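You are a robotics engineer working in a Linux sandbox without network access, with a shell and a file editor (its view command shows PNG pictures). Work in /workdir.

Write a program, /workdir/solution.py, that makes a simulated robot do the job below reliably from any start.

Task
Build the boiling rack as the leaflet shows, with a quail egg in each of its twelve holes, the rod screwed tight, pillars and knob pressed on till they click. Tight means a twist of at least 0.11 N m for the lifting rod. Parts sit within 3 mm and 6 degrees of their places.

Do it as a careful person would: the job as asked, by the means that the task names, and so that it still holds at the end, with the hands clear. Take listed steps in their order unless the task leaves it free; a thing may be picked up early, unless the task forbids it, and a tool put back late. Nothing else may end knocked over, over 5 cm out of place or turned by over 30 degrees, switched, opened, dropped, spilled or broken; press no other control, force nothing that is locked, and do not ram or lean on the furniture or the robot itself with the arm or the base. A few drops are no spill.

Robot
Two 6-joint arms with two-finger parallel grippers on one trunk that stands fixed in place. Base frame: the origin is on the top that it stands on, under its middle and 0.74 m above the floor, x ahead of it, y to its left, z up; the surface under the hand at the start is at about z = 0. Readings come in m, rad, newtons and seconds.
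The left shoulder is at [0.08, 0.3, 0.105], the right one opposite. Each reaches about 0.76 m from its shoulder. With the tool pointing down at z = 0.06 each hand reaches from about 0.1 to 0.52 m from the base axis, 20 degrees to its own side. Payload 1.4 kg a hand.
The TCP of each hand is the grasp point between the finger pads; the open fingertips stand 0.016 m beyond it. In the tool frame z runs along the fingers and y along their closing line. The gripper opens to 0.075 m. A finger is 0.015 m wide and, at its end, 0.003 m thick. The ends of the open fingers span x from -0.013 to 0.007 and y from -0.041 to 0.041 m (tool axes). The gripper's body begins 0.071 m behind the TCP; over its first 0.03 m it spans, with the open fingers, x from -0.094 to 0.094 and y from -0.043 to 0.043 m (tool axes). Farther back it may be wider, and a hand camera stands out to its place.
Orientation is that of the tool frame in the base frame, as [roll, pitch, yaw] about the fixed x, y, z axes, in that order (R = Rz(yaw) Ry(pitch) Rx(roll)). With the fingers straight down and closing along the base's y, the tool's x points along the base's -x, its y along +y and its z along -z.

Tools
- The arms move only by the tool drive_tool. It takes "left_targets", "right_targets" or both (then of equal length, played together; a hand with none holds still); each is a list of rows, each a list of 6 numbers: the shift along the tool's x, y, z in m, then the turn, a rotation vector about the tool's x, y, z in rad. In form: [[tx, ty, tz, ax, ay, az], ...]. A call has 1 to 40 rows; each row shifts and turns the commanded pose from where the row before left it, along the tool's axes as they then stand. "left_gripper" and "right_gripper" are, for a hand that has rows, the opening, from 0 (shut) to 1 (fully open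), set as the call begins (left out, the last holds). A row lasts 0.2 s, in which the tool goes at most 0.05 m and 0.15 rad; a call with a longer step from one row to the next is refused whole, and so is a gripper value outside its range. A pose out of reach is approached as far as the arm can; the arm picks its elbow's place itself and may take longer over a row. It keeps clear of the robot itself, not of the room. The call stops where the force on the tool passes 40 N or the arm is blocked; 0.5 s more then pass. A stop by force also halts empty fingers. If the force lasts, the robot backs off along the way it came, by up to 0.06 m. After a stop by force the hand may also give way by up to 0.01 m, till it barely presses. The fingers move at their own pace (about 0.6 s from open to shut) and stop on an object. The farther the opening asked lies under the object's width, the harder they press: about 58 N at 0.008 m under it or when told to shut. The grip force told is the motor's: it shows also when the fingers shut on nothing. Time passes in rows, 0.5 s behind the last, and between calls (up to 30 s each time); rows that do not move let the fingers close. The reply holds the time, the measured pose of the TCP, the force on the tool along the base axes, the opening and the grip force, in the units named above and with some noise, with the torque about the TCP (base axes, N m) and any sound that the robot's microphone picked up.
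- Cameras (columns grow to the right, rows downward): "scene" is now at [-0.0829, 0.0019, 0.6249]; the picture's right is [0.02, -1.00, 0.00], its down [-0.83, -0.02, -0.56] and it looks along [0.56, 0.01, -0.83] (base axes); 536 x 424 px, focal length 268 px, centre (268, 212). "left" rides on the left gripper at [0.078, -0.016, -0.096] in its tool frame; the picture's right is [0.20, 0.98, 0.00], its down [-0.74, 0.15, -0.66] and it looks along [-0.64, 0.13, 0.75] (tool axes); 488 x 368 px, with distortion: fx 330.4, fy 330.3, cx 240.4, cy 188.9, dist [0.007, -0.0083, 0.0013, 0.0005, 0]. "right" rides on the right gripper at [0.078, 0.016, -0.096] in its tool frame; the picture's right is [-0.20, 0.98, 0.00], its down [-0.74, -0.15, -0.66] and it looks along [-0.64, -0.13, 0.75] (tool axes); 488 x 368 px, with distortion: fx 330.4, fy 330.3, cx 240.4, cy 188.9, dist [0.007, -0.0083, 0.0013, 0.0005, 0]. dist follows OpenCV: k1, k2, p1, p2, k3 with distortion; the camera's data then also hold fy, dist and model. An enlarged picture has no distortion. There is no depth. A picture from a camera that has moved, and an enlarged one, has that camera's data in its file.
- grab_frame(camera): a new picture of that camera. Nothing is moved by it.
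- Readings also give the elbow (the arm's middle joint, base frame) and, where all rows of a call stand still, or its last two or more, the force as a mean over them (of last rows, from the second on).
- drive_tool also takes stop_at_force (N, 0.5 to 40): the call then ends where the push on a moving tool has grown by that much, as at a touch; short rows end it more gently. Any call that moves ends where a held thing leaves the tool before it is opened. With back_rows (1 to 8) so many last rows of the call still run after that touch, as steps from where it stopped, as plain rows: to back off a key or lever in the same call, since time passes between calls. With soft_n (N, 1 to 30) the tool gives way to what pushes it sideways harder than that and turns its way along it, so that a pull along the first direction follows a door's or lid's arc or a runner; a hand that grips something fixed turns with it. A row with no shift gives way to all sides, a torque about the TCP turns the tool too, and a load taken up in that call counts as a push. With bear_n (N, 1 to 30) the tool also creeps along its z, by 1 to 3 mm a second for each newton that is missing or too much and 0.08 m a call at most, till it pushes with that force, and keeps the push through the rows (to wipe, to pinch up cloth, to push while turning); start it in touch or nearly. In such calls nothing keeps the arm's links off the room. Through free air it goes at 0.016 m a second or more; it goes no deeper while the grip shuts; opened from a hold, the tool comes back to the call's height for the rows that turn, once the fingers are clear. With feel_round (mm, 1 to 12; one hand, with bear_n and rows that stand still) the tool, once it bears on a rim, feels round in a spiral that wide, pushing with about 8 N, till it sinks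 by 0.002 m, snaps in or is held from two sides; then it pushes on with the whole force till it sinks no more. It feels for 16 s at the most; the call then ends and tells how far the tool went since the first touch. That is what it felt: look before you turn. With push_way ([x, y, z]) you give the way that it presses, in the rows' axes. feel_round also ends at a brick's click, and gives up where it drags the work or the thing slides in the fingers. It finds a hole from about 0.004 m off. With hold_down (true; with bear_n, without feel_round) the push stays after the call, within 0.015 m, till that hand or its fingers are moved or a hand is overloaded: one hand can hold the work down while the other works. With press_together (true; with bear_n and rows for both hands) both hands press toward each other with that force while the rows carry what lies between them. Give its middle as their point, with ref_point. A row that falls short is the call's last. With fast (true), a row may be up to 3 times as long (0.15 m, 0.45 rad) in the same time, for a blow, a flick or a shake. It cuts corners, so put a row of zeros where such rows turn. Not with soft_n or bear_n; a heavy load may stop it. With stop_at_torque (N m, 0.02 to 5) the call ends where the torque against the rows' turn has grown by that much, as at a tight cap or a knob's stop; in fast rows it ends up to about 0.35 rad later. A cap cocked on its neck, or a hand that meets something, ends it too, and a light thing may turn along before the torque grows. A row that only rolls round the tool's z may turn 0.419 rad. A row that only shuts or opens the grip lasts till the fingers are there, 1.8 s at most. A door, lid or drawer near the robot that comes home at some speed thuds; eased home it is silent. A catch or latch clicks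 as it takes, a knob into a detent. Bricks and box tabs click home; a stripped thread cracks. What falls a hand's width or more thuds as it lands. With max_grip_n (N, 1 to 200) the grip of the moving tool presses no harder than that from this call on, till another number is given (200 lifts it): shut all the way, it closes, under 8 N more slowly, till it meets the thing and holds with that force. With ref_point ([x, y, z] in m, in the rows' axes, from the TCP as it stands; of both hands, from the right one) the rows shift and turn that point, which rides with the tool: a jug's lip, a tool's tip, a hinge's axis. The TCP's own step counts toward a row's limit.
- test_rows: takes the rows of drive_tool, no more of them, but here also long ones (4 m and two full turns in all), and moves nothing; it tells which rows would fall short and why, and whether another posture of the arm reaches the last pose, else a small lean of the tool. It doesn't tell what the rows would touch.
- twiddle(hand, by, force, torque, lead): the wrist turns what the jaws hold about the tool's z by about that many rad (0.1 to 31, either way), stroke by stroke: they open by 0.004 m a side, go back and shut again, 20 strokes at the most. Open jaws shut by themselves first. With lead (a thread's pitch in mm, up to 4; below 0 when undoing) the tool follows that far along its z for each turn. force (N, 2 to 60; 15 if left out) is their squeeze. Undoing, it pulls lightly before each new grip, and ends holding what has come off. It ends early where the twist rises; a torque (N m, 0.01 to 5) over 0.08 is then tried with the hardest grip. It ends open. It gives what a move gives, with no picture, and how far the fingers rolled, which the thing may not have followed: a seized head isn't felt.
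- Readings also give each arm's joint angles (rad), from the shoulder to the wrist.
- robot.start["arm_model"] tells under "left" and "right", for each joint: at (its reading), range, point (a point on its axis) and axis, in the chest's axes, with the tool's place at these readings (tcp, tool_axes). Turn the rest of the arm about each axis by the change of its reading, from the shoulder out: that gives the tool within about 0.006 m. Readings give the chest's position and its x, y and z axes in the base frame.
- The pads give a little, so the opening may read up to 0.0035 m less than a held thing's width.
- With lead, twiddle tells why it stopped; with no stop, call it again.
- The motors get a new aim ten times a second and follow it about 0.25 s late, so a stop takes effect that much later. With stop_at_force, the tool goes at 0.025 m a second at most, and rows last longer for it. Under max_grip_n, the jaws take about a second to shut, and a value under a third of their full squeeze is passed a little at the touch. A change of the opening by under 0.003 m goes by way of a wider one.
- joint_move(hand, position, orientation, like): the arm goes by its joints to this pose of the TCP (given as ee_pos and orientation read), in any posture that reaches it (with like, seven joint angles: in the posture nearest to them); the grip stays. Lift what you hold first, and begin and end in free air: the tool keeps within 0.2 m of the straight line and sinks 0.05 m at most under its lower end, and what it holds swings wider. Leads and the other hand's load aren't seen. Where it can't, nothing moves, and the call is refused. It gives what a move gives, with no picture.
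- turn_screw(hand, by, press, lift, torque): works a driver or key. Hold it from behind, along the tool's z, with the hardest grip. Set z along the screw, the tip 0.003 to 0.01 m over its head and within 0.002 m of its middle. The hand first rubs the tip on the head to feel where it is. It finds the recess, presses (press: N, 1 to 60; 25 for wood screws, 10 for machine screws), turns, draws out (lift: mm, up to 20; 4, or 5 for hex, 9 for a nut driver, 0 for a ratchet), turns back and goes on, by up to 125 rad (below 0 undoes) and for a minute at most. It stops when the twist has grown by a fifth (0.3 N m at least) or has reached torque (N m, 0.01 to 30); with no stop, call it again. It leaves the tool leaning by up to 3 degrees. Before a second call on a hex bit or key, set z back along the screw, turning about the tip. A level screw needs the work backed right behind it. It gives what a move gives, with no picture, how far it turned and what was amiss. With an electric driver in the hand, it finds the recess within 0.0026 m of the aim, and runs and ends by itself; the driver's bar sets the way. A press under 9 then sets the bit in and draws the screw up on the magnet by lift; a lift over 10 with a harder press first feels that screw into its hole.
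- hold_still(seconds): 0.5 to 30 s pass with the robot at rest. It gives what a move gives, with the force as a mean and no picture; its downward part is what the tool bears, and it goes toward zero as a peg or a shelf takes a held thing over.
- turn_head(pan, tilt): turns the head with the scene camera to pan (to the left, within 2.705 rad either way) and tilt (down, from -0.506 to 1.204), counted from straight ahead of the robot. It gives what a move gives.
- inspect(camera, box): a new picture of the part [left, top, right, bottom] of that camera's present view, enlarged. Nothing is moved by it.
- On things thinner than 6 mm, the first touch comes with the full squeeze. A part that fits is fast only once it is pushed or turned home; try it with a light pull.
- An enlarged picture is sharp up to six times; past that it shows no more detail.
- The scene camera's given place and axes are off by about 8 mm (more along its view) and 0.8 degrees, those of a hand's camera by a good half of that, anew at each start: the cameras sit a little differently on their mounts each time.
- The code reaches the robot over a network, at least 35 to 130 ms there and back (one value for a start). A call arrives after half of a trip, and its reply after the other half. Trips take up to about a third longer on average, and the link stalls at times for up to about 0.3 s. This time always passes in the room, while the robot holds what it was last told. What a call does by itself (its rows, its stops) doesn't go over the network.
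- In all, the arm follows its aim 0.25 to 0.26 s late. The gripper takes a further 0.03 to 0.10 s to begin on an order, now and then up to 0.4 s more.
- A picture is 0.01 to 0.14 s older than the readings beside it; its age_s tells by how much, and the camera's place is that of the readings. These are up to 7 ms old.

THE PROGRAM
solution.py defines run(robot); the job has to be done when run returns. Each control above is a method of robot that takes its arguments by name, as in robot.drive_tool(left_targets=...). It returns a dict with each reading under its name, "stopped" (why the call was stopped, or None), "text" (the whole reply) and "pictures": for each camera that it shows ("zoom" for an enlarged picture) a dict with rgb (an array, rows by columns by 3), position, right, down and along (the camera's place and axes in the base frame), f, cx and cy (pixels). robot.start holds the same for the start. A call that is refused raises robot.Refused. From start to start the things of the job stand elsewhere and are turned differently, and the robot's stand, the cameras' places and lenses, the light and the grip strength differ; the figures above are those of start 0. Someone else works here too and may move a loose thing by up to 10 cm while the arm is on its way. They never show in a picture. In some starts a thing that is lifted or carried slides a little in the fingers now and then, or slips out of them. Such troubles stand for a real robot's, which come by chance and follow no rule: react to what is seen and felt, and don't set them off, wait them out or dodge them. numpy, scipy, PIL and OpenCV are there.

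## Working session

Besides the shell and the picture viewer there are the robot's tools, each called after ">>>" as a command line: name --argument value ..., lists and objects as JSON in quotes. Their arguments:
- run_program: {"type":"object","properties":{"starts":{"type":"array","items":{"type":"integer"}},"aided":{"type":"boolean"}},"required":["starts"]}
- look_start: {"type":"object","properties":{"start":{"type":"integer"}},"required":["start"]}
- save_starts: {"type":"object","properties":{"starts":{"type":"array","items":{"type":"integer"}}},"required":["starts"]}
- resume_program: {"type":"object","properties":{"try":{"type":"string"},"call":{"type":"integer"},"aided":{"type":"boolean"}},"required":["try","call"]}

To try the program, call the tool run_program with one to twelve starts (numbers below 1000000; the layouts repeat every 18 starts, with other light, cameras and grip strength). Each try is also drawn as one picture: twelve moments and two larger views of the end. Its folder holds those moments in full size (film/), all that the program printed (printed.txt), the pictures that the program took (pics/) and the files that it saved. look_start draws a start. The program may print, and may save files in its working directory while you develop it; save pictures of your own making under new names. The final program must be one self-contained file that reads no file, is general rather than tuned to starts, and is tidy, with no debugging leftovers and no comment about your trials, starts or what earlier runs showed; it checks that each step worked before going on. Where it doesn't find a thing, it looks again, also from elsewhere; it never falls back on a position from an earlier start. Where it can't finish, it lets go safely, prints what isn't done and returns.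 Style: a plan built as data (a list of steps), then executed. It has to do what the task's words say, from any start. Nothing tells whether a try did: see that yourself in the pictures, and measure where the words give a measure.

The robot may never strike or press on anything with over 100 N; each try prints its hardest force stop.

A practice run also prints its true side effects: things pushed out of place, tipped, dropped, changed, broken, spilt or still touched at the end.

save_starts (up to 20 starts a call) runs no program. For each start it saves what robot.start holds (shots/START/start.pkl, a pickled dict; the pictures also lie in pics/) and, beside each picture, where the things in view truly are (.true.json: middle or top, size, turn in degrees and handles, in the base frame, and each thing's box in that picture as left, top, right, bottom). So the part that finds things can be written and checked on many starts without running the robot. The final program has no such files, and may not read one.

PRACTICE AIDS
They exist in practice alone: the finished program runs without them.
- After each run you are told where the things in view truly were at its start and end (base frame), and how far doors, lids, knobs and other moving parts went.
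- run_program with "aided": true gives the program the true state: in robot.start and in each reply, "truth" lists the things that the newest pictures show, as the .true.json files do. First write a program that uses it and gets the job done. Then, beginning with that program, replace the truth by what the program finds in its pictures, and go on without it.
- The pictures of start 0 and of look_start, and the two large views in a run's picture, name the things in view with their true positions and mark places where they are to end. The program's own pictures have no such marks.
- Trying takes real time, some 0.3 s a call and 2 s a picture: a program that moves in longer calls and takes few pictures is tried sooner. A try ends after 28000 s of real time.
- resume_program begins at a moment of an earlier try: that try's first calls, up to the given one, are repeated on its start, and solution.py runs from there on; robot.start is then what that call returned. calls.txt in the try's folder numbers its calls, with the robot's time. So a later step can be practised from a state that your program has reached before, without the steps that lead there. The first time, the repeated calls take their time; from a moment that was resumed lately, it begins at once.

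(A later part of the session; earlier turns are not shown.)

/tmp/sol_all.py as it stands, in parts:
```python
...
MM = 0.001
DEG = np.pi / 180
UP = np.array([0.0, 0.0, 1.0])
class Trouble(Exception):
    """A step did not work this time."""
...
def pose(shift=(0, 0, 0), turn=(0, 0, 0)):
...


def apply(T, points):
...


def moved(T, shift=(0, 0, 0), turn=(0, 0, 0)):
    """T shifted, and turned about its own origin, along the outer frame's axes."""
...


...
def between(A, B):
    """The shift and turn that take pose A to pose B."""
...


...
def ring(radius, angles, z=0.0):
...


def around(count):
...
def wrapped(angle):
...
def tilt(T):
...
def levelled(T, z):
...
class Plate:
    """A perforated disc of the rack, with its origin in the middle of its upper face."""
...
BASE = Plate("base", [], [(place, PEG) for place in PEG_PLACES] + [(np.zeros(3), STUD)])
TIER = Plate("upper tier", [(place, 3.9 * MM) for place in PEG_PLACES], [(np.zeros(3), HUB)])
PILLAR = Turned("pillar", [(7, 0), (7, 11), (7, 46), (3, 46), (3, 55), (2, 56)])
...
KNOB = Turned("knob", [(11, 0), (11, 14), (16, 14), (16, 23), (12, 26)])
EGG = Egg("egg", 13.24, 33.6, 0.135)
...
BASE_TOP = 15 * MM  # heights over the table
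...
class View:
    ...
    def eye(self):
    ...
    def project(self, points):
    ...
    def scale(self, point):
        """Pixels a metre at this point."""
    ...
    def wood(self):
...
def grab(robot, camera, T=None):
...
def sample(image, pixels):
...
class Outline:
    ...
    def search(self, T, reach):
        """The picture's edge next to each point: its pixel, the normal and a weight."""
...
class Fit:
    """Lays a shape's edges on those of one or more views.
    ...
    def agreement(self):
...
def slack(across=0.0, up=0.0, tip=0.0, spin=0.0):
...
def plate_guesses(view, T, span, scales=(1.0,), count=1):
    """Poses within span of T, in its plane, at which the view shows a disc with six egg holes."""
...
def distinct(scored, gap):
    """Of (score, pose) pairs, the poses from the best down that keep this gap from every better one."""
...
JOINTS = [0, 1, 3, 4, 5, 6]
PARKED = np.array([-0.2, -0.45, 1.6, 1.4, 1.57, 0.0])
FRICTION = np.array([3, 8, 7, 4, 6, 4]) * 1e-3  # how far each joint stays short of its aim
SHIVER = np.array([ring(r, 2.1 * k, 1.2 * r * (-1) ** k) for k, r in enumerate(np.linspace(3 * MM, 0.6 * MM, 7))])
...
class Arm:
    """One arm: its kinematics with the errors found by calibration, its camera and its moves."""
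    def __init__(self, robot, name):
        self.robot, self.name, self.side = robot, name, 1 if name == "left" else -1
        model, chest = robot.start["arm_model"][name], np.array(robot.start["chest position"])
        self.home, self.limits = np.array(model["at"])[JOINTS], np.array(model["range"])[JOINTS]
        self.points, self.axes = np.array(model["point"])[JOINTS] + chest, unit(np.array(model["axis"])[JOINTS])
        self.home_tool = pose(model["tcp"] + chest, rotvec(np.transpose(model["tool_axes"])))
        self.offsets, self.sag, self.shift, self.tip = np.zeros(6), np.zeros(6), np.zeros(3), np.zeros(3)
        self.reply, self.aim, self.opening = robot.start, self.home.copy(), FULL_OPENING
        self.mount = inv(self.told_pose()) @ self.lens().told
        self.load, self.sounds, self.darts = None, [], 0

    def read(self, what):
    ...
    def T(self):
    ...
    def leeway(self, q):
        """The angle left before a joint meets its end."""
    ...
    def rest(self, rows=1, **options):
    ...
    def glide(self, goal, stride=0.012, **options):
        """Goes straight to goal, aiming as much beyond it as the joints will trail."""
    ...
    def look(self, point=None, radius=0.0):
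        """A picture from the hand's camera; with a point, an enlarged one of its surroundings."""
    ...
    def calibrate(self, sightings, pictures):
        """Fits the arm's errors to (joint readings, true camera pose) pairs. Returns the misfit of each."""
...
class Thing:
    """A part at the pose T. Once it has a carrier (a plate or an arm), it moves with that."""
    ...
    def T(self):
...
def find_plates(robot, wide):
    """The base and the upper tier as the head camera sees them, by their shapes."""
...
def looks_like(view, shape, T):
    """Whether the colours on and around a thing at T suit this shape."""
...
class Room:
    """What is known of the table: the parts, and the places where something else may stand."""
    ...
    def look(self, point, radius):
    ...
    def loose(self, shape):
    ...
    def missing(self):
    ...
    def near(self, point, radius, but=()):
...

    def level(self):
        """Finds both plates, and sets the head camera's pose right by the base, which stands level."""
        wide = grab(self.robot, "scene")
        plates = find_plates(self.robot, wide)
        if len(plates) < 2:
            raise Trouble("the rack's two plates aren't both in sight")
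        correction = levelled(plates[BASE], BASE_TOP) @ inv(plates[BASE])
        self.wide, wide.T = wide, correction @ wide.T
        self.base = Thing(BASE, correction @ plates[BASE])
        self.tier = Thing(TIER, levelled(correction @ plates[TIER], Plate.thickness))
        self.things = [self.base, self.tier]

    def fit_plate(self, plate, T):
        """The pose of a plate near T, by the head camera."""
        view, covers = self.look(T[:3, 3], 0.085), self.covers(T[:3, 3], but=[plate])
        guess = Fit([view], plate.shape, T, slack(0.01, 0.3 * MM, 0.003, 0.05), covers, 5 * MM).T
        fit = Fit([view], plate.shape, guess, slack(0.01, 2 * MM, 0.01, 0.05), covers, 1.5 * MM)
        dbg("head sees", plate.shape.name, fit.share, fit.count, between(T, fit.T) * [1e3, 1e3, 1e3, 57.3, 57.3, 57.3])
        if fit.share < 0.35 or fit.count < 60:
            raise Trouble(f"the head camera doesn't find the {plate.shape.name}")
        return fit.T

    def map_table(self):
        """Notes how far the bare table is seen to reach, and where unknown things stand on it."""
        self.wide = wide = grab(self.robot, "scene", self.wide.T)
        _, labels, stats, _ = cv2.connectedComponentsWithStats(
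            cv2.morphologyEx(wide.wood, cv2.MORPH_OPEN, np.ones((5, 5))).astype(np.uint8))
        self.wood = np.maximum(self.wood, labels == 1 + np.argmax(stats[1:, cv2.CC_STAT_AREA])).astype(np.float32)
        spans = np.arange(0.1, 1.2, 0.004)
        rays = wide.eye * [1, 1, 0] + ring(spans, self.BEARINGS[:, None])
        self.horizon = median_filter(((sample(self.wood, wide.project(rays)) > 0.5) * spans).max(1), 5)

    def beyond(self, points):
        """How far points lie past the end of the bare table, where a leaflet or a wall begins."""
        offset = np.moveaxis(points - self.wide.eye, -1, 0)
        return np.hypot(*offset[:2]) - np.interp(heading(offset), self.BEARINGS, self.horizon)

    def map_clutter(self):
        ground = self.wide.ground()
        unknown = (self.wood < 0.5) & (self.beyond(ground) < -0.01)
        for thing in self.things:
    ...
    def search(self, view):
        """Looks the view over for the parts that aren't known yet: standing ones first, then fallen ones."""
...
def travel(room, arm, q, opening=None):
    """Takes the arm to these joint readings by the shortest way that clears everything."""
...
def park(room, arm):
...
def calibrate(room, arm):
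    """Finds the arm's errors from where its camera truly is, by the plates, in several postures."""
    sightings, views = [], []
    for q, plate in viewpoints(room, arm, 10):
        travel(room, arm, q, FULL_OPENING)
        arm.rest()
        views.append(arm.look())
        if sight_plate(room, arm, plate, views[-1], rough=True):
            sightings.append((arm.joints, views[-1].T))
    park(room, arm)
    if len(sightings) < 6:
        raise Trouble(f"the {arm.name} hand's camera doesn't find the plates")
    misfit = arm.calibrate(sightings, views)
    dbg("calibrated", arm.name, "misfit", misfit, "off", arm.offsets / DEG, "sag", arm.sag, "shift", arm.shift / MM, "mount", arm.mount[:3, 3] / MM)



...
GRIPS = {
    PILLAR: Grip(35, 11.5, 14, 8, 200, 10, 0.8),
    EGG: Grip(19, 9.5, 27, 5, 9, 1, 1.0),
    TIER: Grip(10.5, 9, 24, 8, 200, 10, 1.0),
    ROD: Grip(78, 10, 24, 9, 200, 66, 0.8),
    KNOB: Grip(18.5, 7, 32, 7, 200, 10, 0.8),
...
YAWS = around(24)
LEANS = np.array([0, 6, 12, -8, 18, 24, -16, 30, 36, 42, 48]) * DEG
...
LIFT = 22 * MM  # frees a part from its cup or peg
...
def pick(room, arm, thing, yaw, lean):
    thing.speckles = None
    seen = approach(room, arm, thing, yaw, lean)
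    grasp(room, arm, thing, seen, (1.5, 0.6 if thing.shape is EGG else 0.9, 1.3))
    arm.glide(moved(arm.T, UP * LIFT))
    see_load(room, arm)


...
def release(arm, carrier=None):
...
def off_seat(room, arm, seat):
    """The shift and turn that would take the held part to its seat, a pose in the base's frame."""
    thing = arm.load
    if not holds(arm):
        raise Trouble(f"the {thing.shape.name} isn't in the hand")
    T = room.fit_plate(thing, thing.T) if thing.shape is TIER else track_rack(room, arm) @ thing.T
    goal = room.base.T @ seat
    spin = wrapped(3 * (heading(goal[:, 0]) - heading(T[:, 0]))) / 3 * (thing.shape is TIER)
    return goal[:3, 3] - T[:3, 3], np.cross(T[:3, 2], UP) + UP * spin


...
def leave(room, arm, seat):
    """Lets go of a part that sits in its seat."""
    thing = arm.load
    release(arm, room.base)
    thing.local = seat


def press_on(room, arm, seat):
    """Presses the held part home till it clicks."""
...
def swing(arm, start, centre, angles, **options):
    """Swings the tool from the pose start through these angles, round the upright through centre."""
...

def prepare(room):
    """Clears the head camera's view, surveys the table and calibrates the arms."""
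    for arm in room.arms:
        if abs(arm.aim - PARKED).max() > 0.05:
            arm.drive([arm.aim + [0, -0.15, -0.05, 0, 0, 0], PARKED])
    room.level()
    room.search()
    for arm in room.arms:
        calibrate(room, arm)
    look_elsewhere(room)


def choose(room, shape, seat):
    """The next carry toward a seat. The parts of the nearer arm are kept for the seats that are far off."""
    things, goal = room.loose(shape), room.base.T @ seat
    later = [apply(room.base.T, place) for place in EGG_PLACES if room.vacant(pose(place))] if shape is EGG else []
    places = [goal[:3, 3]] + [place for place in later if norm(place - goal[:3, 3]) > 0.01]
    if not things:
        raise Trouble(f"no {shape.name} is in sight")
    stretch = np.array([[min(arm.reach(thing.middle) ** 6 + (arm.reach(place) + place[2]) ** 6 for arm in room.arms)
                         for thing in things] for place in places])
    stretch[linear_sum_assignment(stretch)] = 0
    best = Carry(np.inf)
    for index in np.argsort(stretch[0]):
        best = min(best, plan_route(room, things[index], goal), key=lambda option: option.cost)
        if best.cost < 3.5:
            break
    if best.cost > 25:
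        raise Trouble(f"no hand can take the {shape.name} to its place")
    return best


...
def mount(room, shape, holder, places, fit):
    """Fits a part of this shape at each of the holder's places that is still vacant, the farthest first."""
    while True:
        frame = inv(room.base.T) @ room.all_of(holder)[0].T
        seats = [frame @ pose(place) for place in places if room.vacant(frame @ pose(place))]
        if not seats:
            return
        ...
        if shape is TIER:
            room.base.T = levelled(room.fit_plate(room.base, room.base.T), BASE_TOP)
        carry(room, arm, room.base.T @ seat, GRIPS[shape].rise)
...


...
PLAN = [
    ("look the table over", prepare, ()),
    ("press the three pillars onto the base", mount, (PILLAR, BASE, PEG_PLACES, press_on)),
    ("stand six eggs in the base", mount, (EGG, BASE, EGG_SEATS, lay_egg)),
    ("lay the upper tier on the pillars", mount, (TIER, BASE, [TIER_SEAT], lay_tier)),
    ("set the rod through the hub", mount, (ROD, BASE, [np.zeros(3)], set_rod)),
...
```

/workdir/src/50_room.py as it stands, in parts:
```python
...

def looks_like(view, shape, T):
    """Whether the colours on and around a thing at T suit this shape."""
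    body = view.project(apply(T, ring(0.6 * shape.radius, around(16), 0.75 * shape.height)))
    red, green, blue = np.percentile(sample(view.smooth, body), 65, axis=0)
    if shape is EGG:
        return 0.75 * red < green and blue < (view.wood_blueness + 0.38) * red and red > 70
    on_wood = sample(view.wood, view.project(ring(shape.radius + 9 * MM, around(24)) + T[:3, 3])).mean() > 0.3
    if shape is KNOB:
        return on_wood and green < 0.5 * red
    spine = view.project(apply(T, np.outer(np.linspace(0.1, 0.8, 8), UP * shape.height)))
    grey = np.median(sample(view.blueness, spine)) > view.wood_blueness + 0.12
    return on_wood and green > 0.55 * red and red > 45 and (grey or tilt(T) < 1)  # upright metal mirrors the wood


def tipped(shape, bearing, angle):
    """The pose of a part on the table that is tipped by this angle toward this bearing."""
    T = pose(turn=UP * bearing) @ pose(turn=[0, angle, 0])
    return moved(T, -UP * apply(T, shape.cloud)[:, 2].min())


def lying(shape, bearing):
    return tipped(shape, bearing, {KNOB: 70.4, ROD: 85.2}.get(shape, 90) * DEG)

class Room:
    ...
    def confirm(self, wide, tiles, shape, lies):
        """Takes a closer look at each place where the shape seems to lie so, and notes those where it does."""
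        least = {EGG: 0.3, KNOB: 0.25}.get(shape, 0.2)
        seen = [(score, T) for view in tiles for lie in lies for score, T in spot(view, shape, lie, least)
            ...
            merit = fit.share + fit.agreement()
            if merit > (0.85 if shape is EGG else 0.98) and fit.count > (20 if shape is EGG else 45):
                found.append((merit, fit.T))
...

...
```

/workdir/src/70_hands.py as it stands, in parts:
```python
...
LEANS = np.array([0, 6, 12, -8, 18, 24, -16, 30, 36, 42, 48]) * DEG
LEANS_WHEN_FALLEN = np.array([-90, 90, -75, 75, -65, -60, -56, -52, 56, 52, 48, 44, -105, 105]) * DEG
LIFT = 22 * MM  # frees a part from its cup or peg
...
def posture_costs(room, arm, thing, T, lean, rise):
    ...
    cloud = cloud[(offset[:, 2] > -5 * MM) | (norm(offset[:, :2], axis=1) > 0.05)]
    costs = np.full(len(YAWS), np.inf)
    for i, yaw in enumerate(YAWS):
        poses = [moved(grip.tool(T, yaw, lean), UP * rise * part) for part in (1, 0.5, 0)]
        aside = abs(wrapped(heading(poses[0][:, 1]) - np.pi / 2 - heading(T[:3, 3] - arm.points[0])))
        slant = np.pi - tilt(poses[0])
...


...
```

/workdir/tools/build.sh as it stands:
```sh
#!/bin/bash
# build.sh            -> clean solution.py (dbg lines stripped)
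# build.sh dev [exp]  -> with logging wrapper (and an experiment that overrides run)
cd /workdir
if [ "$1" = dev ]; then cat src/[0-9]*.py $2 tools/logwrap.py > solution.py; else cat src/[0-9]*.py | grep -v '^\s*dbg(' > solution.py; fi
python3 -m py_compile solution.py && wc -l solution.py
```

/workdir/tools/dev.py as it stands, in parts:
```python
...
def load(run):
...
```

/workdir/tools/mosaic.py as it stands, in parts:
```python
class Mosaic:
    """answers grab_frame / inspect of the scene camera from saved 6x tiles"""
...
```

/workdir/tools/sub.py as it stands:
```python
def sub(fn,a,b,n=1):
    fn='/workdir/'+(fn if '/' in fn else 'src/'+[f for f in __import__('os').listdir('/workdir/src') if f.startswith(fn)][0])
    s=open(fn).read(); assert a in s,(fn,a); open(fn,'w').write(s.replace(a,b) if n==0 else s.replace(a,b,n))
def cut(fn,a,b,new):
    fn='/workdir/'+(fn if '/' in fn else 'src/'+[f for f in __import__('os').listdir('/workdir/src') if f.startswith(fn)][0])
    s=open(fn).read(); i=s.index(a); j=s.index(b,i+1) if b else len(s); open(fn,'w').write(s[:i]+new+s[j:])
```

View /tmp/m.png

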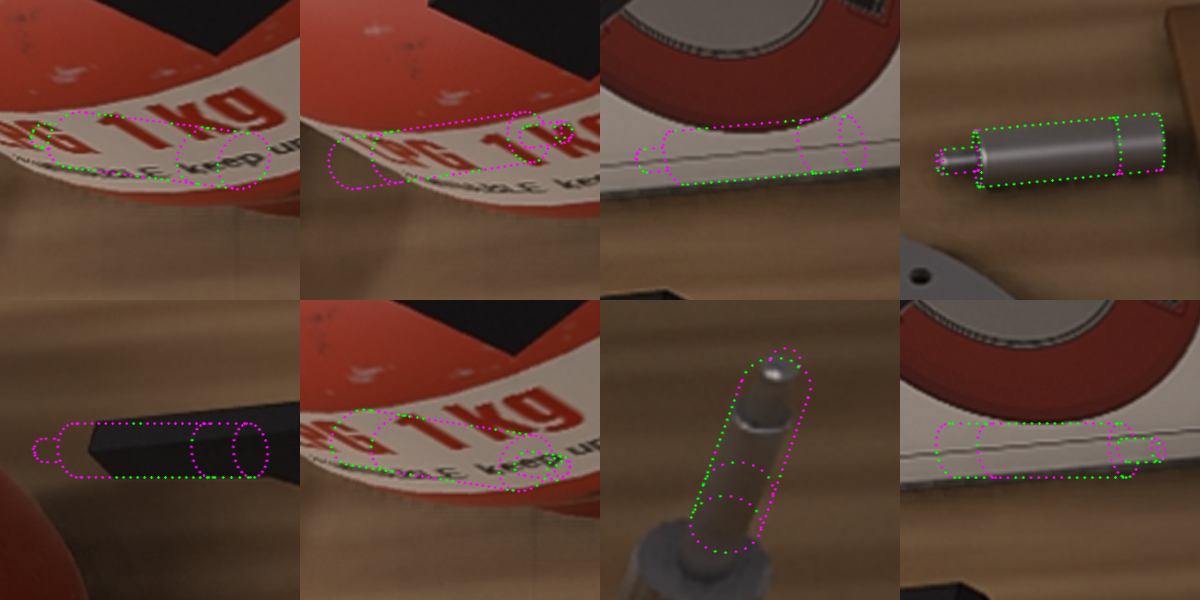

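```bash
cd /workdir && export OMP_NUM_THREADS=1 && python3 - <<'E'
exec(open('/workdir/tools/sub.py').read())
cut('50','def looks_like','def tipped','''def looks_like(view, shape, T):
    """Whether the colours on and around a thing at T suit this shape."""
    body = view.project(apply(T, ring(0.6 * shape.radius, around(16), 0.75 * shape.height)))
    red, green, blue = np.percentile(sample(view.smooth, body), 65, axis=0)
    if shape is EGG:
        return 0.75 * red < green and blue < (view.wood_blueness + 0.38) * red and red > 70
    on_wood = sample(view.wood, view.project(ring(shape.radius + 9 * MM, around(24)) + T[:3, 3])).mean() > 0.3
    if shape is KNOB:
        return on_wood and green < 0.5 * red
    return on_wood and green > 0.55 * red and red > 45 and (tilt(T) < 1 or stands_out(view, shape, T))


def stands_out(view, shape, T):
    """Whether a thing at T fills a patch that has wood all round it. Upright metal doesn't: it mirrors the wood."""
    outside = np.ones(view.wood.shape, np.uint8)
    cv2.fillConvexPoly(outside, cv2.convexHull(view.project(apply(T, shape.cloud)).round().astype(np.int32)), 0)
    distance = cv2.distanceTransform(outside, cv2.DIST_L2, 3) / view.scale(T[:3, 3])
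    patch, border = view.wood[distance == 0], view.wood[(distance > 0) & (distance < 8 * MM)]
    return patch.size > 0 and border.mean() - patch.mean() > (0.62 if shape is PILLAR else 0.35)


''')
sub('50','least = {EGG: 0.3, KNOB: 0.25}.get(shape, 0.2)','least = {EGG: 0.3, KNOB: 0.25}.get(shape, 0.2 if tilt(lies[0]) < 1 else 0.16)')
sub('50','merit > (0.85 if shape is EGG else 0.98)','merit > (0.85 if shape is EGG or thing.fallen else 0.98)')
E
(python3 tools/survey.py 19 > /tmp/s23.txt & python3 tools/survey.py 34 > /tmp/s27.txt; wait; grep -h "pillar 90\|RESULT" /tmp/s23.txt /tmp/s27.txt | cut -c1-120)
```

```text
   candidate pillar 90.0 87.234 [433. 423.   7.] score 0.297 share 0.211 23 agree 0.17
   candidate pillar 90.0 90.257 [ 447. -166.    7.] score 0.222 share 0.723 86 agree 0.303
   candidate pillar 90.0 -89.501 [ 447. -109.    7.] score 0.215 share 0.611 69 agree 0.217
   candidate pillar 90.0 -158.129 [266. 105.   7.] score 0.212 share 0.5 53 agree 0.215
   candidate pillar 90.0 -128.197 [512. 460.   7.] score 0.181 share 0.202 24 agree 0.203
   candidate pillar 90.0 -103.471 [440. 458.   7.] score 0.171 share 0.161 20 agree 0.289
RESULT 19 missing [] pics 45 cpu 45
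   candidate pillar 90.0 -175.151 [442. -31.   7.] score 0.338 share 0.866 123 agree 0.491
RESULT 34 missing [] pics 40 cpu 40
```

```bash
cd /workdir && export OMP_NUM_THREADS=1 && python3 - <<'E'
exec(open('/workdir/tools/sub.py').read())
cut('50','    def level(self):','    def map_table','''    def level(self):
        """Finds both plates, and sets the head camera's pose right by the level base. Tells whether it could."""
        wide = grab(self.robot, "scene")
        plates = find_plates(self.robot, wide)
        if len(plates) < 2:
            return False
        correction = levelled(plates[BASE], BASE_TOP) @ inv(plates[BASE])
        self.wide, wide.T = wide, correction @ wide.T
        self.base = Thing(BASE, correction @ plates[BASE])
        self.tier = Thing(TIER, levelled(correction @ plates[TIER], Plate.thickness))
        self.things = [self.base, self.tier]
        return True

    def fit_plate(self, view, plate):
        covers = self.covers(plate.middle, but=[plate])
        guess = Fit([view], plate.shape, plate.T, slack(0.01, 0.3 * MM, 0.003, 0.05), covers, 5 * MM).T
        fit = Fit([view], plate.shape, guess, slack(0.01, 2 * MM, 0.01, 0.05), covers, 1.5 * MM)
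        dbg("head sees", plate.shape.name, fit.share, fit.count, between(plate.T, fit.T) * [1e3, 1e3, 1e3, 57.3, 57.3, 57.3])
        return fit

    def see_plate(self, plate):
        """The exact pose of a plate, by the head camera."""
        fit = self.fit_plate(self.look(plate.middle, 0.085), plate)
        if fit.share < 0.4 or fit.count < 60:
            raise Trouble(f"the head camera doesn't find the {plate.shape.name}")
        return fit.T

    def refind(self, plate):
        """Finds a plate that may have been shifted and turned, with all that is fitted to it."""
        body, found = plate.carrier or plate, []
        before, offset = body.T, inv(plate.T) @ body.T
        for guess in [plate.T] + plate_guesses(self.look(plate.middle, 0.2), plate.T, 0.12, count=2):
            view = self.look(guess[:3, 3], 0.09)
            for turn in wrapped(around(6)):
                body.T = guess @ pose(turn=UP * turn) @ offset
                fit = self.fit_plate(view, plate)
                body.T = fit.T @ offset
                marks = [Thing(boss, plate.T @ pose(place)) for place, boss in plate.shape.bosses]
                marks += [thing for thing in self.things if thing.carrier is body and thing is not plate]
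                signs = sum(Fit([view], mark.shape, mark.T, slack(0.3 * MM), reach=MM).agreement() for mark in marks)
                found += [(fit.count / 100 + signs - 0.03 * abs(turn), body.T)] * (fit.share > 0.55)
        body.T = levelled(distinct(found, 1)[0], before[2, 3]) if found else before
        dbg("REFOUND", plate.shape.name, between(before, body.T) * [1e3, 1e3, 1e3, 57.3, 57.3, 57.3])
        if not found:
            raise Trouble(f"the head camera doesn't find the {plate.shape.name}")

    def refresh(self):
        """Finds the rack and the loose parts anew, for any of them may have been moved."""
        self.things = [thing for thing in self.things if thing.carrier or isinstance(thing.shape, Plate)]
        for plate in [self.top_plate] + self.loose(TIER):
            self.refind(plate)
        self.survey()

    def survey(self):
        self.map_table()
        self.search(self.wide)
        self.map_clutter()

''')
sub('50','''        dbg("head sees", plate.shape.name, fit.share, fit.count, between(plate.T, fit.T) * [1e3, 1e3, 1e3, 57.3, 57.3, 57.3])
        return fit
''','''        return fit
''')
sub('50','''        fit = Fit([view], plate.shape, guess, slack(0.01, 2 * MM, 0.01, 0.05), covers, 1.5 * MM)
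        return fit
''','''        return Fit([view], plate.shape, guess, slack(0.01, 2 * MM, 0.01, 0.05), covers, 1.5 * MM)
''')
sub('50','''        if fit.share < 0.4 or fit.count < 60:''','''        dbg("head sees", plate.shape.name, fit.share, fit.count, between(plate.T, fit.T) * [1e3, 1e3, 1e3, 57.3, 57.3, 57.3])
        if fit.share < 0.4 or fit.count < 60:''')
sub('70','room.fit_plate(thing, thing.T) if','room.see_plate(thing) if')
sub('80','room.fit_plate(room.base, room.base.T)','room.see_plate(room.base)')
sub('70','''    arm.glide(moved(arm.T, UP * LIFT))
''','''    thing.taken_from = thing.T
    arm.glide(moved(arm.T, UP * LIFT))
''')
sub('70','''    release(arm, room.base)
    thing.local = seat
''','''    release(arm, room.base)
    seen, thing.local = thing.T, seat
    seen = see(room, arm, thing, seen, 4 * MM)
    dbg("LEFT", thing.shape.name, between(track_rack(room, arm) @ seen, thing.T)[:3] / MM, dbg_truth(room, thing.middle))
''')
sub('40','self.load, self.sounds, self.darts = None, [], 0','self.load, self.sounds, self.darts, self.calibrated = None, [], 0, False')
cut('60','    if len(sightings) < 6:',None,'''    while len(sightings) >= 6:
        misfit = arm.calibrate(sightings, views)
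        dbg("calibrated", arm.name, "misfit", misfit, "off", arm.offsets / DEG, "sag", arm.sag, "shift", arm.shift / MM, "mount", arm.mount[:3, 3] / MM)
        arm.calibrated = misfit.max() < 8
        if arm.calibrated:
            return
        del sightings[np.argmax(misfit)]
    raise Trouble(f"the {arm.name} hand's camera doesn't find the plates")


def look_elsewhere(room):
    """While parts are missing: swings an arm over the table, which bares what it hid and lends its camera."""
    for arm in room.arms[::-1]:
        for posture in LOOKOUTS:
            if room.missing():
                travel(room, arm, posture)
                arm.rest()
                room.survey()
            if room.missing() and arm.calibrated:
                room.search(arm.look())
        park(room, arm)

''')
sub('40','FRICTION = np','''LOOKOUTS = [PARKED + [swing, 0, 0, -0.5, 0, 0] for swing in (0.6, 1.2)]
FRICTION = np''')
cut('80','def prepare','def choose','''def prepare(room):
    """Clears the head camera's view, surveys the table and calibrates the arms."""
    for posture in (PARKED, LOOKOUTS[0]):
        for arm in room.arms:
            arm.drive([arm.aim + [0, -0.15, -0.05, 0, 0, 0], posture])
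        if room.level():
            break
    else:
        raise Trouble("the rack's two plates aren't both in sight")
    room.survey()
    look_elsewhere(room)
    for arm in room.arms:
        if not arm.calibrated:
            calibrate(room, arm)


''')
E
cat > tools/dry.py <<'E'
# crude offline run of the plan: perfect arms and perfect sight, on rooms found by tools/survey.py
exec(open('/workdir/tools/dev.py').read()); exec(open('/workdir/tools/mosaic.py').read())
import time,traceback
np.set_printoptions(precision=2)
QUIET=('line up','pick error','gripped','set in','press','PRESSED','LEFT','EGG LEFT','TIER','rod left','MOUNTED','saved','STROKE left','fine')
VERB=os.environ.get('V')
def dbg(*a):
    if a[0] in QUIET or (a[0]=='plan' and not VERB): return
    print("  ",*[round(float(x),2) if isinstance(x,(float,np.floating)) else x for x in a])
def dbg_truth(*a): pass
def load_room(s):
    rb=Mosaic(s)
    class U(pickle.Unpickler):
        def persistent_load(self,k): return rb if k=='robot' else globals()[k]
    return U(open(f'/tmp/room{s}.pkl','rb')).load()
def drive(self,path,stride=0.045,opening=None,**o):
    r=self.reply=dict(self.reply)
    for q in path:
        if self.leeway(q)<0: print('   LIMIT',self.name,q)
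    if len(path): self.aim=np.array(path[-1],float)
    q=np.zeros(7); q[JOINTS]=self.aim; r[self.name+'_joint angles']=q
    if opening is not None:
        self.opening=opening
        if opening==0: opening=GRIPS[min([t for t in ROOM.things if t.shape in GRIPS],key=lambda t:norm(apply(t.T,UP*GRIPS[t.shape].height)-apply(self.T,GRIPS[t.shape].pinch))).shape].width-2*MM
        r[self.name+'_width']=opening
    self.sounds.append('snap'); return True
Arm.drive=drive
def see(room,arm,thing,T,span,tip=0): return T
def track_rack(room,arm,rough=False): return np.eye(4)
Room.see_plate=lambda self,p:p.T
_stroke=stroke; N=[0]
def stroke(room,arm,span,tw):
    start=arm.T; swing(arm,moved(start,-UP*(arm.slop+4*MM)),arm.load.middle,-np.linspace(0,span,9)); swing(arm,moved(start,-UP*MM),arm.load.middle,[-span]); N[0]+=1; return N[0]%4==0
_pick=pick
def pick(room,arm,thing,yaw,lean): _pick(room,arm,thing,yaw,lean)
_choose=choose
def choose(room,shape,seat):
    w=_choose(room,shape,seat); print(f'{shape.name[0]}{w.arm.name[0].upper()}{w.lean/DEG:.0f}:{w.cost:.1f}{"*" if norm(w.goal-room.base.T@seat)>1e-6 else ""}',end=' '); return w
if __name__=='__main__':
  for s in map(int,sys.argv[1:]):
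    ROOM=room=load_room(s); t0=time.time(); print('START',s)
    for a in room.arms: a.calibrated=True; a.drive([PARKED])
    for words,action,args in PLAN[1:]:
        try: action(room,*args)
        except Trouble as e: print('\nTROUBLE',words,e); break
        except Exception: traceback.print_exc(); break
    print('\ncpu',round(time.time()-t0))
E
(python3 tools/dry.py 18 19 > /tmp/a.txt 2>&1 & python3 tools/dry.py 26 32 > /tmp/b.txt 2>&1; wait; cat /tmp/a.txt /tmp/b.txt | cut -c1-400 | head -80)
```

```text
START 18
pR12:2.0 pR0:2.3 pL36:4.1 eR6:1.7 eR0:1.3 eL18:2.1 eR0:1.3    travel right option 16 cost 1.07
eL0:1.1 eL0:1.1 uL0:1.5 rR18:2.6    stroke left [ 60.   0. 210.]
   TIGHT [-0.26 -0.17  0.  ] ['snap', 'snap', 'snap', 'snap', 'snap', 'snap', 'snap', 'snap', 'snap', 'snap', 'snap', 'snap', 'snap', 'snap', 'snap', 'snap', 'snap', 'snap', 'snap', 'snap', 'snap', 'snap', 'snap', 'snap', 'snap', 'snap', 'snap', 'snap', 'snap', 'snap', 'snap', 'snap', 'snap', 'snap', 'snap', 'snap', 'snap', 'snap', 'snap', 'snap', 'snap', 'snap', 'snap', 'snap', 'snap', 'snap', 's
eL0:1.3    travel left option 16 cost 0.96
eL6:2.1 eL0:1.7 eL0:1.7 eL0:1.8 eR12:2.3 kR18:3.2 
cpu 40
START 19
pR6:1.8 pR0:1.6 pL-52:5.6 eL12:2.1 eL0:1.4 eR18:2.6 eL0:1.4 eR0:1.3 eR0:1.3 uL12:2.4 rR18:2.5    stroke right [150.   0. 210.]
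   TIGHT [-0.52 -0.08  0.  ] ['snap', 'snap', 'snap', 'snap', 'snap', 'snap', 'snap', 'snap', 'snap', 'snap', 'snap', 'snap', 'snap', 'snap', 'snap', 'snap', 'snap', 'snap', 'snap', 'snap', 'snap', 'snap', 'snap', 'snap', 'snap', 'snap', 'snap', 'snap', 'snap', 'snap', 'snap', 'snap', 'snap', 'snap', 'snap', 'snap', 'snap', 'snap', 'snap', 'snap', 'snap', 'snap', 'snap', 'snap', 'snap', 'snap', 's
eR6:2.1 eL0:2.4 eR0:1.6 eL0:2.0 eR0:1.9 eR18:2.4 kR18:2.3 
cpu 31
START 26
pL0:1.6 pR12:2.8 pL42:3.8 eR0:1.3 eR0:1.6 eL0:1.2 eR0:1.5 eL0:1.3 eL0:1.4 uL0:1.4 rR18:2.3    stroke left [ 45.   0. 210.]
   TIGHT [-0.45  0.17  0.  ] ['snap', 'snap', 'snap', 'snap', 'snap', 'snap', 'snap', 'snap', 'snap', 'snap', 'snap', 'snap', 'snap', 'snap', 'snap', 'snap', 'snap', 'snap', 'snap', 'snap', 'snap', 'snap', 'snap', 'snap', 'snap', 'snap', 'snap', 'snap', 'snap', 'snap', 'snap', 'snap', 'snap', 'snap', 'snap', 'snap', 'snap', 'snap', 'snap', 'snap', 'snap', 'snap', 'snap', 'snap', 'snap', 'snap', 's
eR0:1.7 eR18:2.5 eL0:1.3 eR-8:2.0 eL0:1.7 eL18:9.4 kR-52:4.2 
cpu 37
START 32
pL18:2.8 pR6:1.6 pR18:2.5 eR12:2.3 eL18:2.4 eR6:1.6 eR0:1.6 eL0:1.3 eL0:1.6 uL12:2.4 rR24:3.2    stroke left [ 30.  18. 135.]
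   TIGHT [-0.04 -0.    0.  ] ['snap', 'snap', 'snap', 'snap', 'snap', 'snap', 'snap', 'snap', 'snap', 'snap', 'snap', 'snap', 'snap', 'snap', 'snap', 'snap', 'snap', 'snap', 'snap', 'snap', 'snap', 'snap', 'snap', 'snap', 'snap', 'snap', 'snap', 'snap', 'snap', 'snap', 'snap', 'snap', 'snap', 'snap', 'snap', 'snap', 'snap', 'snap', 'snap', 'snap', 'snap', 'snap', 'snap', 'snap', 'snap', 'snap', 's
eL18:3.0 eL12:2.5 eR24:2.8 eR-8:2.7 eL0:2.4 eL24:2.7 kR24:2.9 
cpu 39
```

```bash
cd /workdir && export OMP_NUM_THREADS=1 && python3 - <<'E'
exec(open('/workdir/tools/sub.py').read())
sub('70','LEANS_WHEN_FALLEN = np.array([-90, 90, -75, 75, -65, -60, -56, -52, 56, 52, 48, 44, -105, 105]) * DEG','LEANS_WHEN_FALLEN = np.outer([90, 75, 62, 54, 48, 42, 36, 28, 20, 105], [-1, 1]).ravel() * DEG')
sub('70','''    costs = np.full(len(YAWS), np.inf)
''','''    costs = np.full(len(YAWS), np.inf)
    if lean < LEANS.min() and room.base in room.near(T[:3, 3], 0):
        return costs  # the hand's camera would not see the rack
''')
sub('tools/dry.py',"'STROKE left','fine')","'STROKE left','fine','TIGHT')")
E
(python3 tools/dry.py 19 20 21 22 23 24 25 27 > /tmp/a.txt 2>&1 & python3 tools/dry.py 26 34 28 29 30 31 33 35 > /tmp/b.txt 2>&1; wait; cat /tmp/a.txt /tmp/b.txt | tr -s ' ' | tr '\n' ' ' | sed 's/START/\nSTART/g' | cut -c1-700)
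```

```text
START 19 pR6:1.8 pR0:1.6 pL-48:12.5* pR0:1.2 eL12:2.1 eL0:1.4 eR18:2.6 eL0:1.4 eR0:1.3 eR0:1.3 uL12:2.4 rR18:2.5 stroke right [150. 0. 210.] eR6:2.1 eL0:2.4 eR0:1.6 eL0:2.0 eR0:1.9 eR18:2.4 kR18:2.3  cpu 33 
START 20 pL12:2.3 pR0:1.3 pL36:3.7 eR6:1.9 travel right option 16 cost 1.62 eL18:2.4 eR0:1.3 eR0:1.4 eL0:1.2 eL0:1.3 uL6:2.0 rR24:3.0 stroke left [ 60. 6. 210.] eR12:2.4 eL6:2.0 eR0:2.4 eR0:2.3 eL0:2.0 eL24:2.6 kR24:2.7  cpu 35 
START 21 pR0:1.2 pR24:3.0 pR30:3.2 eL0:1.6 eL0:1.2 eR18:2.1 eL0:1.3 eR0:1.0 eR0:1.1 uL6:2.2 rR12:2.0 stroke right [150. 0. 210.] eR0:1.1 eR0:1.8 eR0:1.2 eL0:2.0 eR0:1.7 eL6:2.3 kR12:2.6  cpu 30 
START 22 pR6:1.7 pR0:1.4 pR18:2.8 eL6:1.8 eL0:1.3 eR18:2.6 eL0:1.3 eR0:1.1 eR0:1.5 uL12:2.5 rR18:2.5 stroke right [150. 0. 210.] eR12:1.9 eL0:2.0 eR6:1.7 eL0:2.1 eR0:1.8 eR18:2.4 kR18:2.3  cpu 28 
START 23 pR0:1.4 pR0:1.3 pR12:2.1 eR0:1.6 eR18:2.4 eR0:1.4 eR0:1.6 eR0:1.5 eR0:1.5 uR6:1.9  TROUBLE set the rod through the hub no rod is in sight  cpu 10 
START 24 pR6:1.8 pR0:1.5 pL12:2.2 eR0:1.3 eR0:1.1 eL18:2.2 eR0:1.4 eR0:1.4 eL0:1.1 uL0:1.7 rR18:2.6 stroke left [ 60. 0. 225.] eL0:1.5 travel left option 16 cost 1.22 eR0:1.9 eL0:1.5 eL6:2.2 eL0:1.8 eL24:2.5 kR18:2.4  cpu 24 
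START 25 pR0:1.4 pR0:1.3 pR0:1.4 eL0:1.3 eL0:1.4 eR18:2.1 eL0:1.3 eR0:1.0 eR0:1.1 uL6:2.0 rR12:2.1 stroke right [165. 0. 225.] eL0:1.6 travel right option 16 cost 0.77 eR6:2.1 eR0:1.6 eR0:1.5 eR0:1.6 eR18:2.4 kR12:2.2  cpu 24 
START 27 pR0:1.3 pR0:1.5 pR-8:2.6 eL0:1.3 eL-8:1.6 eR18:2.0 eL0:1.2 eR0:1.0 eR12:2.2 uL6:2.0 rR12:2.0 stroke right [165. 0. 225.] eR0:1.1 travel right option 16 cost 0.99 eR0:2.0 eR0:1.3 eL0:1.8 eR0:1.7 eR18:2.3 kR12:1.7  cpu 24 
START 26 pL0:1.6 pR12:2.8 pL42:3.8 eR0:1.3 eR0:1.6 eL0:1.2 eR0:1.5 eL0:1.3 eL0:1.4 uL0:1.4 rR18:2.3 stroke left [ 45. 0. 210.] eR0:1.7 eR18:2.5 eL0:1.3 eR-8:2.0 eL0:1.7 eL18:9.4 kR-28:3.1* kL12:2.1 travel left option 16 cost 1.26  cpu 45 
START 34 pR0:1.2 pR0:1.6 pL-48:6.3* travel left option 16 cost 11.31 pL0:1.0 travel left option 16 cost 6.74 eR0:1.3 eL18:2.1 eR0:1.2 eR0:1.3 eL0:1.1 eL0:1.1 uL0:1.4 rR24:2.9 stroke left [315. 12. 135.] eR0:1.4 eL0:1.3 eR18:3.1 eR0:2.4 eL18:2.5 eL24:2.5 kR12:2.1  cpu 37 
START 28 pL12:2.4 pR6:1.9 pR12:2.5 eR0:1.3 eR0:1.2 eR0:1.5 eL18:2.2 eR0:1.4 eL0:1.0 uL0:1.4 rR18:2.5 stroke left [ 45. 0. 210.] eL0:1.5 travel left option 16 cost 1.0 eR0:2.0 eR0:1.8 eL0:1.3 eL0:1.8 eL0:2.4 kL12:2.5 travel left option 16 cost 6.8  travel left option 16 cost 1.91  cpu 30 
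START 29 pR12:3.2 pR48:4.5 pR36:4.0 eR6:2.1 eL0:2.1 eR0:1.6 eR0:1.7 eR0:2.1 eR0:1.6 uL18:2.9 rR18:2.5 stroke right [135. 6. 195.] eR12:2.1 eR12:2.6 eR12:2.2 eL-8:2.4 eR0:1.8 eR24:2.9 kR18:2.3  cpu 36 
START 30 pL12:2.4 pR0:1.2 pL12:2.3 eR12:2.1 eR0:1.4 eL18:2.8 eR0:1.3 eL0:1.3 eL0:1.4 uL6:2.0 rR24:3.0 stroke left [ 75. 6. 225.] eL12:2.3 eR0:2.4 eL6:2.2 eR0:2.1 eL0:1.9 eL24:2.6 kR24:3.0  cpu 35 
START 31 pR6:1.6 pR0:1.5 pR0:2.2 eR0:1.6 eL6:1.7 eR18:2.3 eL0:1.4 travel left option 16 cost 0.93 eR0:1.1 eR0:1.6 uL18:2.9 rR18:2.6 stroke right [150. 0. 225.] eR12:2.3 eR6:2.2 eR6:2.1 eR0:1.7 eR0:1.8 eR18:2.5 kR18:2.6  cpu 33 
START 33 pL0:1.7 pL24:3.1 pR12:2.4 eR6:1.7 eR0:1.7 eL0:1.3 eR0:1.6 eL0:1.8 eR6:1.8 uL0:1.7 travel left option 16 cost 0.72 rR24:3.0 stroke left [ 60. 0. 210.] eL0:1.4 travel left option 16 cost 1.0 eR0:2.2 eL0:1.3 eR0:2.1 eL0:1.8 eL18:2.4 kL12:2.0  cpu 26 
START 35 pR6:2.0 pR0:1.4 pR0:1.3 eL6:2.1 eL0:1.9 eR0:1.3 eL0:1.5 eR0:1.7 eL6:1.8 uL12:2.4 travel left option 16 cost 0.75 rR18:2.6 stroke right [150. 0. 210.] eR6:2.0 eL0:2.2 eR6:1.9 eL0:2.3 eR0:1.9 eR24:2.5 kR18:2.5  cpu 20 
```

```bash
cd /workdir
tools/build.sh dev && python3 -m pyflakes solution.py 2>/dev/null | head
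```

```text
1844 solution.py
```

>>> run_program --starts '[36,37,41,43]' --aided true

```text
start 36: the program ran to its end; ended at 944 s after 735 calls; force stops 0; side effects: none; picture: runs/019_start36/film.png
truly, at the start (base frame, m): egg rack base middle [0.277, 0.055, 0.016], turned -95.0 degrees; upper egg tier middle [0.396, 0.265, 0.01], turned 102.0 degrees; fresh quail egg middle [0.164, 0.29, 0.023], turned 133.0 degrees; fresh quail egg middle [0.213, 0.296, 0.023], turned 145.0 degrees; fresh quail egg middle [0.169, 0.24, 0.023], turned 56.0 degrees; fresh quail egg middle [0.219, 0.246, 0.023], turned -171.0 degrees; fresh quail egg middle [0.175, 0.191, 0.023], turned 12.0 degrees; fresh quail egg middle [0.225, 0.196, 0.023], turned -140.0 degrees; fresh quail egg middle [0.138, -0.108, 0.023], turned 4.0 degrees; fresh quail egg middle [0.187, -0.101, 0.023], turned 10.0 degrees; fresh quail egg middle [0.145, -0.157, 0.023], turned 13.0 degrees; fresh quail egg middle [0.194, -0.15, 0.023], turned 119.0 degrees; fresh quail egg middle [0.152, -0.207, 0.023], turned -132.0 degrees; fresh quail egg middle [0.201, -0.2, 0.023], turned 69.0 degrees; rack pillar middle [0.478, 0.031, 0.028], turned 116.0 degrees; rack pillar middle [0.443, -0.104, 0.036], turned -7.0 degrees
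truly, at the end (base frame, m): egg rack base middle [0.273, 0.055, 0.016], turned -103.0 degrees; upper egg tier middle [0.272, 0.055, 0.071], turned 17.0 degrees; fresh quail egg middle [0.238, 0.088, 0.024], turned -95.0 degrees; fresh quail egg middle [0.283, 0.102, 0.024], turned 93.0 degrees; fresh quail egg middle [0.237, 0.088, 0.073], turned 37.0 degrees; fresh quail egg middle [0.318, 0.069, 0.073], turned -56.0 degrees; fresh quail egg middle [0.283, 0.102, 0.073], turned -159.0 degrees; fresh quail egg middle [0.226, 0.042, 0.073], turned 4.0 degrees; fresh quail egg middle [0.261, 0.009, 0.073], turned -26.0 degrees; fresh quail egg middle [0.227, 0.041, 0.024], turned 161.0 degrees; fresh quail egg middle [0.307, 0.022, 0.073], turned 17.0 degrees; rack pillar middle [0.253, 0.12, 0.043], turned 44.0 degrees; rack pillar middle [0.226, 0.006, 0.043], turned -52.0 degrees; lifting rod middle [0.273, 0.055, 0.078], turned -46.0 degrees; rack knob middle [0.273, 0.055, 0.143], turned 170.0 degrees; pot support arm middle [0.234, 0.46, 0.073], turned -90.0 degrees

start 37: the program ran to its end; ended at 488 s after 491 calls; force stops 0; side effects: none; picture: runs/019_start37/film.png
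truly, at the start (base frame, m): egg rack base middle [0.355, -0.04, 0.016], turned -89.0 degrees; upper egg tier middle [0.433, 0.179, 0.01], turned -172.0 degrees; fresh quail egg middle [0.165, 0.205, 0.023], turned 149.0 degrees; fresh quail egg middle [0.211, 0.223, 0.023], turned 161.0 degrees; fresh quail egg middle [0.184, 0.158, 0.023], turned 71.0 degrees; fresh quail egg middle [0.23, 0.177, 0.023], turned -155.0 degrees; fresh quail egg middle [0.202, 0.112, 0.023], turned 27.0 degrees; fresh quail egg middle [0.249, 0.131, 0.023], turned -124.0 degrees; fresh quail egg middle [0.211, -0.211, 0.023], turned 6.0 degrees; fresh quail egg middle [0.26, -0.203, 0.023], turned 12.0 degrees; fresh quail egg middle [0.219, -0.261, 0.023], turned 15.0 degrees; fresh quail egg middle [0.268, -0.252, 0.023], turned 120.0 degrees; fresh quail egg middle [0.228, -0.31, 0.023], turned -130.0 degrees; fresh quail egg middle [0.277, -0.302, 0.023], turned 71.0 degrees; rack pillar middle [0.19, -0.015, 0.028], turned -57.0 degrees; rack pillar middle [0.452, -0.121, 0.007], turned -180.0 degrees
truly, at the end (base frame, m): egg rack base middle [0.355, -0.04, 0.016], turned -89.0 degrees; upper egg tier middle [0.433, 0.179, 0.01], turned -172.0 degrees; fresh quail egg middle [0.165, 0.205, 0.023], turned 146.0 degrees; fresh quail egg middle [0.211, 0.223, 0.023], turned 148.0 degrees; fresh quail egg middle [0.184, 0.158, 0.023], turned 79.0 degrees; fresh quail egg middle [0.23, 0.177, 0.023], turned -165.0 degrees; fresh quail egg middle [0.202, 0.112, 0.023], turned 78.0 degrees; fresh quail egg middle [0.248, 0.13, 0.023], turned 24.0 degrees; fresh quail egg middle [0.211, -0.211, 0.023], turned 6.0 degrees; fresh quail egg middle [0.26, -0.203, 0.023], turned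 12.0 degrees; fresh quail egg middle [0.219, -0.261, 0.023], turned 15.0 degrees; fresh quail egg middle [0.268, -0.252, 0.023], turned 120.0 degrees; fresh quail egg middle [0.228, -0.31, 0.023], turned -130.0 degrees; fresh quail egg middle [0.277, -0.302, 0.023], turned 71.0 degrees; rack pillar middle [0.423, -0.039, 0.043], turned -99.0 degrees; rack pillar middle [0.322, -0.1, 0.043], turned -178.0 degrees

start 41: the program ran to its end; ended at 1259 s after 1145 calls; force stops 0; side effects: none; picture: runs/019_start41/film.png
truly, at the start (base frame, m): egg rack base middle [0.345, -0.244, 0.016], turned -94.0 degrees; upper egg tier middle [0.433, -0.02, 0.01], turned -89.0 degrees; fresh quail egg middle [0.147, -0.037, 0.023], turned 94.0 degrees; fresh quail egg middle [0.189, -0.064, 0.023], turned 106.0 degrees; fresh quail egg middle [0.12, -0.079, 0.023], turned 17.0 degrees; fresh quail egg middle [0.162, -0.106, 0.023], turned 150.0 degrees; fresh quail egg middle [0.093, -0.121, 0.023], turned -27.0 degrees; fresh quail egg middle [0.136, -0.148, 0.023], turned -179.0 degrees; fresh quail egg middle [0.158, -0.421, 0.023], turned 6.0 degrees; fresh quail egg middle [0.207, -0.412, 0.023], turned 12.0 degrees; fresh quail egg middle [0.167, -0.47, 0.023], turned 16.0 degrees; fresh quail egg middle [0.216, -0.461, 0.023], turned 121.0 degrees; fresh quail egg middle [0.176, -0.519, 0.023], turned -130.0 degrees; fresh quail egg middle [0.225, -0.51, 0.023], turned 71.0 degrees; rack pillar middle [0.444, -0.533, 0.036], turned 77.0 degrees; rack pillar middle [0.299, -0.385, 0.028], turned 45.0 degrees
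truly, at the end (base frame, m): egg rack base middle [0.34, -0.246, 0.016], turned -101.0 degrees; upper egg tier middle [0.34, -0.246, 0.071], turned -101.0 degrees; fresh quail egg middle [0.295, -0.262, 0.073], turned -8.0 degrees; fresh quail egg middle [0.376, -0.277, 0.073], turned 3.0 degrees; fresh quail egg middle [0.304, -0.214, 0.073], turned -89.0 degrees; fresh quail egg middle [0.349, -0.199, 0.073], turned 92.0 degrees; fresh quail egg middle [0.385, -0.23, 0.073], turned -148.0 degrees; fresh quail egg middle [0.331, -0.293, 0.073], turned 78.0 degrees; rack pillar middle [0.407, -0.259, 0.043], turned 64.0 degrees; rack pillar middle [0.318, -0.182, 0.043], turned -79.0 degrees; lifting rod middle [0.34, -0.246, 0.078], turned -52.0 degrees; rack knob middle [0.34, -0.246, 0.143], turned 144.0 degrees; small gas cylinder middle [0.341, 0.33, 0.089], turned -90.0 degrees; pot support arm middle [0.285, 0.159, 0.073], turned -90.0 degrees; pot support arm middle [0.34, 0.159, 0.073], turned -90.0 degrees; pulp egg holder middle [0.193, -0.463, 0.007], turned -79.0 degrees

start 43: the program ran to its end; ended at 1098 s after 924 calls; force stops 0; side effects: none; picture: runs/019_start43/film.png
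truly, at the start (base frame, m): egg rack base middle [0.238, -0.058, 0.016], turned -70.0 degrees; upper egg tier middle [0.435, 0.196, 0.01], turned -98.0 degrees; fresh quail egg middle [0.192, 0.204, 0.023], turned 108.0 degrees; fresh quail egg middle [0.24, 0.188, 0.023], turned 120.0 degrees; fresh quail egg middle [0.176, 0.157, 0.023], turned 30.0 degrees; fresh quail egg middle [0.223, 0.141, 0.023], turned 164.0 degrees; fresh quail egg middle [0.16, 0.11, 0.023], turned -14.0 degrees; fresh quail egg middle [0.207, 0.094, 0.023], turned -165.0 degrees; fresh quail egg middle [0.197, -0.236, 0.023], turned 10.0 degrees; fresh quail egg middle [0.246, -0.224, 0.023], turned 16.0 degrees; fresh quail egg middle [0.209, -0.284, 0.023], turned 19.0 degrees; fresh quail egg middle [0.258, -0.272, 0.023], turned 125.0 degrees; fresh quail egg middle [0.222, -0.333, 0.023], turned -126.0 degrees; fresh quail egg middle [0.27, -0.321, 0.023], turned 75.0 degrees; rack pillar middle [0.383, -0.134, 0.028], turned 1.0 degrees; rack pillar middle [0.362, -0.334, 0.028], turned 162.0 degrees
truly, at the end (base frame, m): egg rack base middle [0.292, -0.082, 0.016], turned -80.0 degrees; upper egg tier middle [0.292, -0.082, 0.071], turned 160.0 degrees; fresh quail egg middle [0.284, -0.035, 0.073], turned 107.0 degrees; fresh quail egg middle [0.284, -0.035, 0.024], turned 148.0 degrees; fresh quail egg middle [0.247, -0.065, 0.024], turned -139.0 degrees; fresh quail egg middle [0.256, -0.113, 0.073], turned 114.0 degrees; fresh quail egg middle [0.329, -0.051, 0.073], turned -150.0 degrees; fresh quail egg middle [0.301, -0.129, 0.073], turned -92.0 degrees; fresh quail egg middle [0.247, -0.066, 0.073], turned 56.0 degrees; fresh quail egg middle [0.338, -0.098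, 0.073], turned -56.0 degrees; fresh quail egg middle [0.255, -0.113, 0.024], turned 50.0 degrees; rack pillar middle [0.248, -0.03, 0.043], turned 26.0 degrees; rack pillar middle [0.359, -0.07, 0.043], turned -98.0 degrees; rack pillar middle [0.269, -0.146, 0.043], turned 161.0 degrees; lifting rod middle [0.292, -0.082, 0.078], turned -49.0 degrees; rack knob middle [0.292, -0.082, 0.143], turned -160.0 degrees
```

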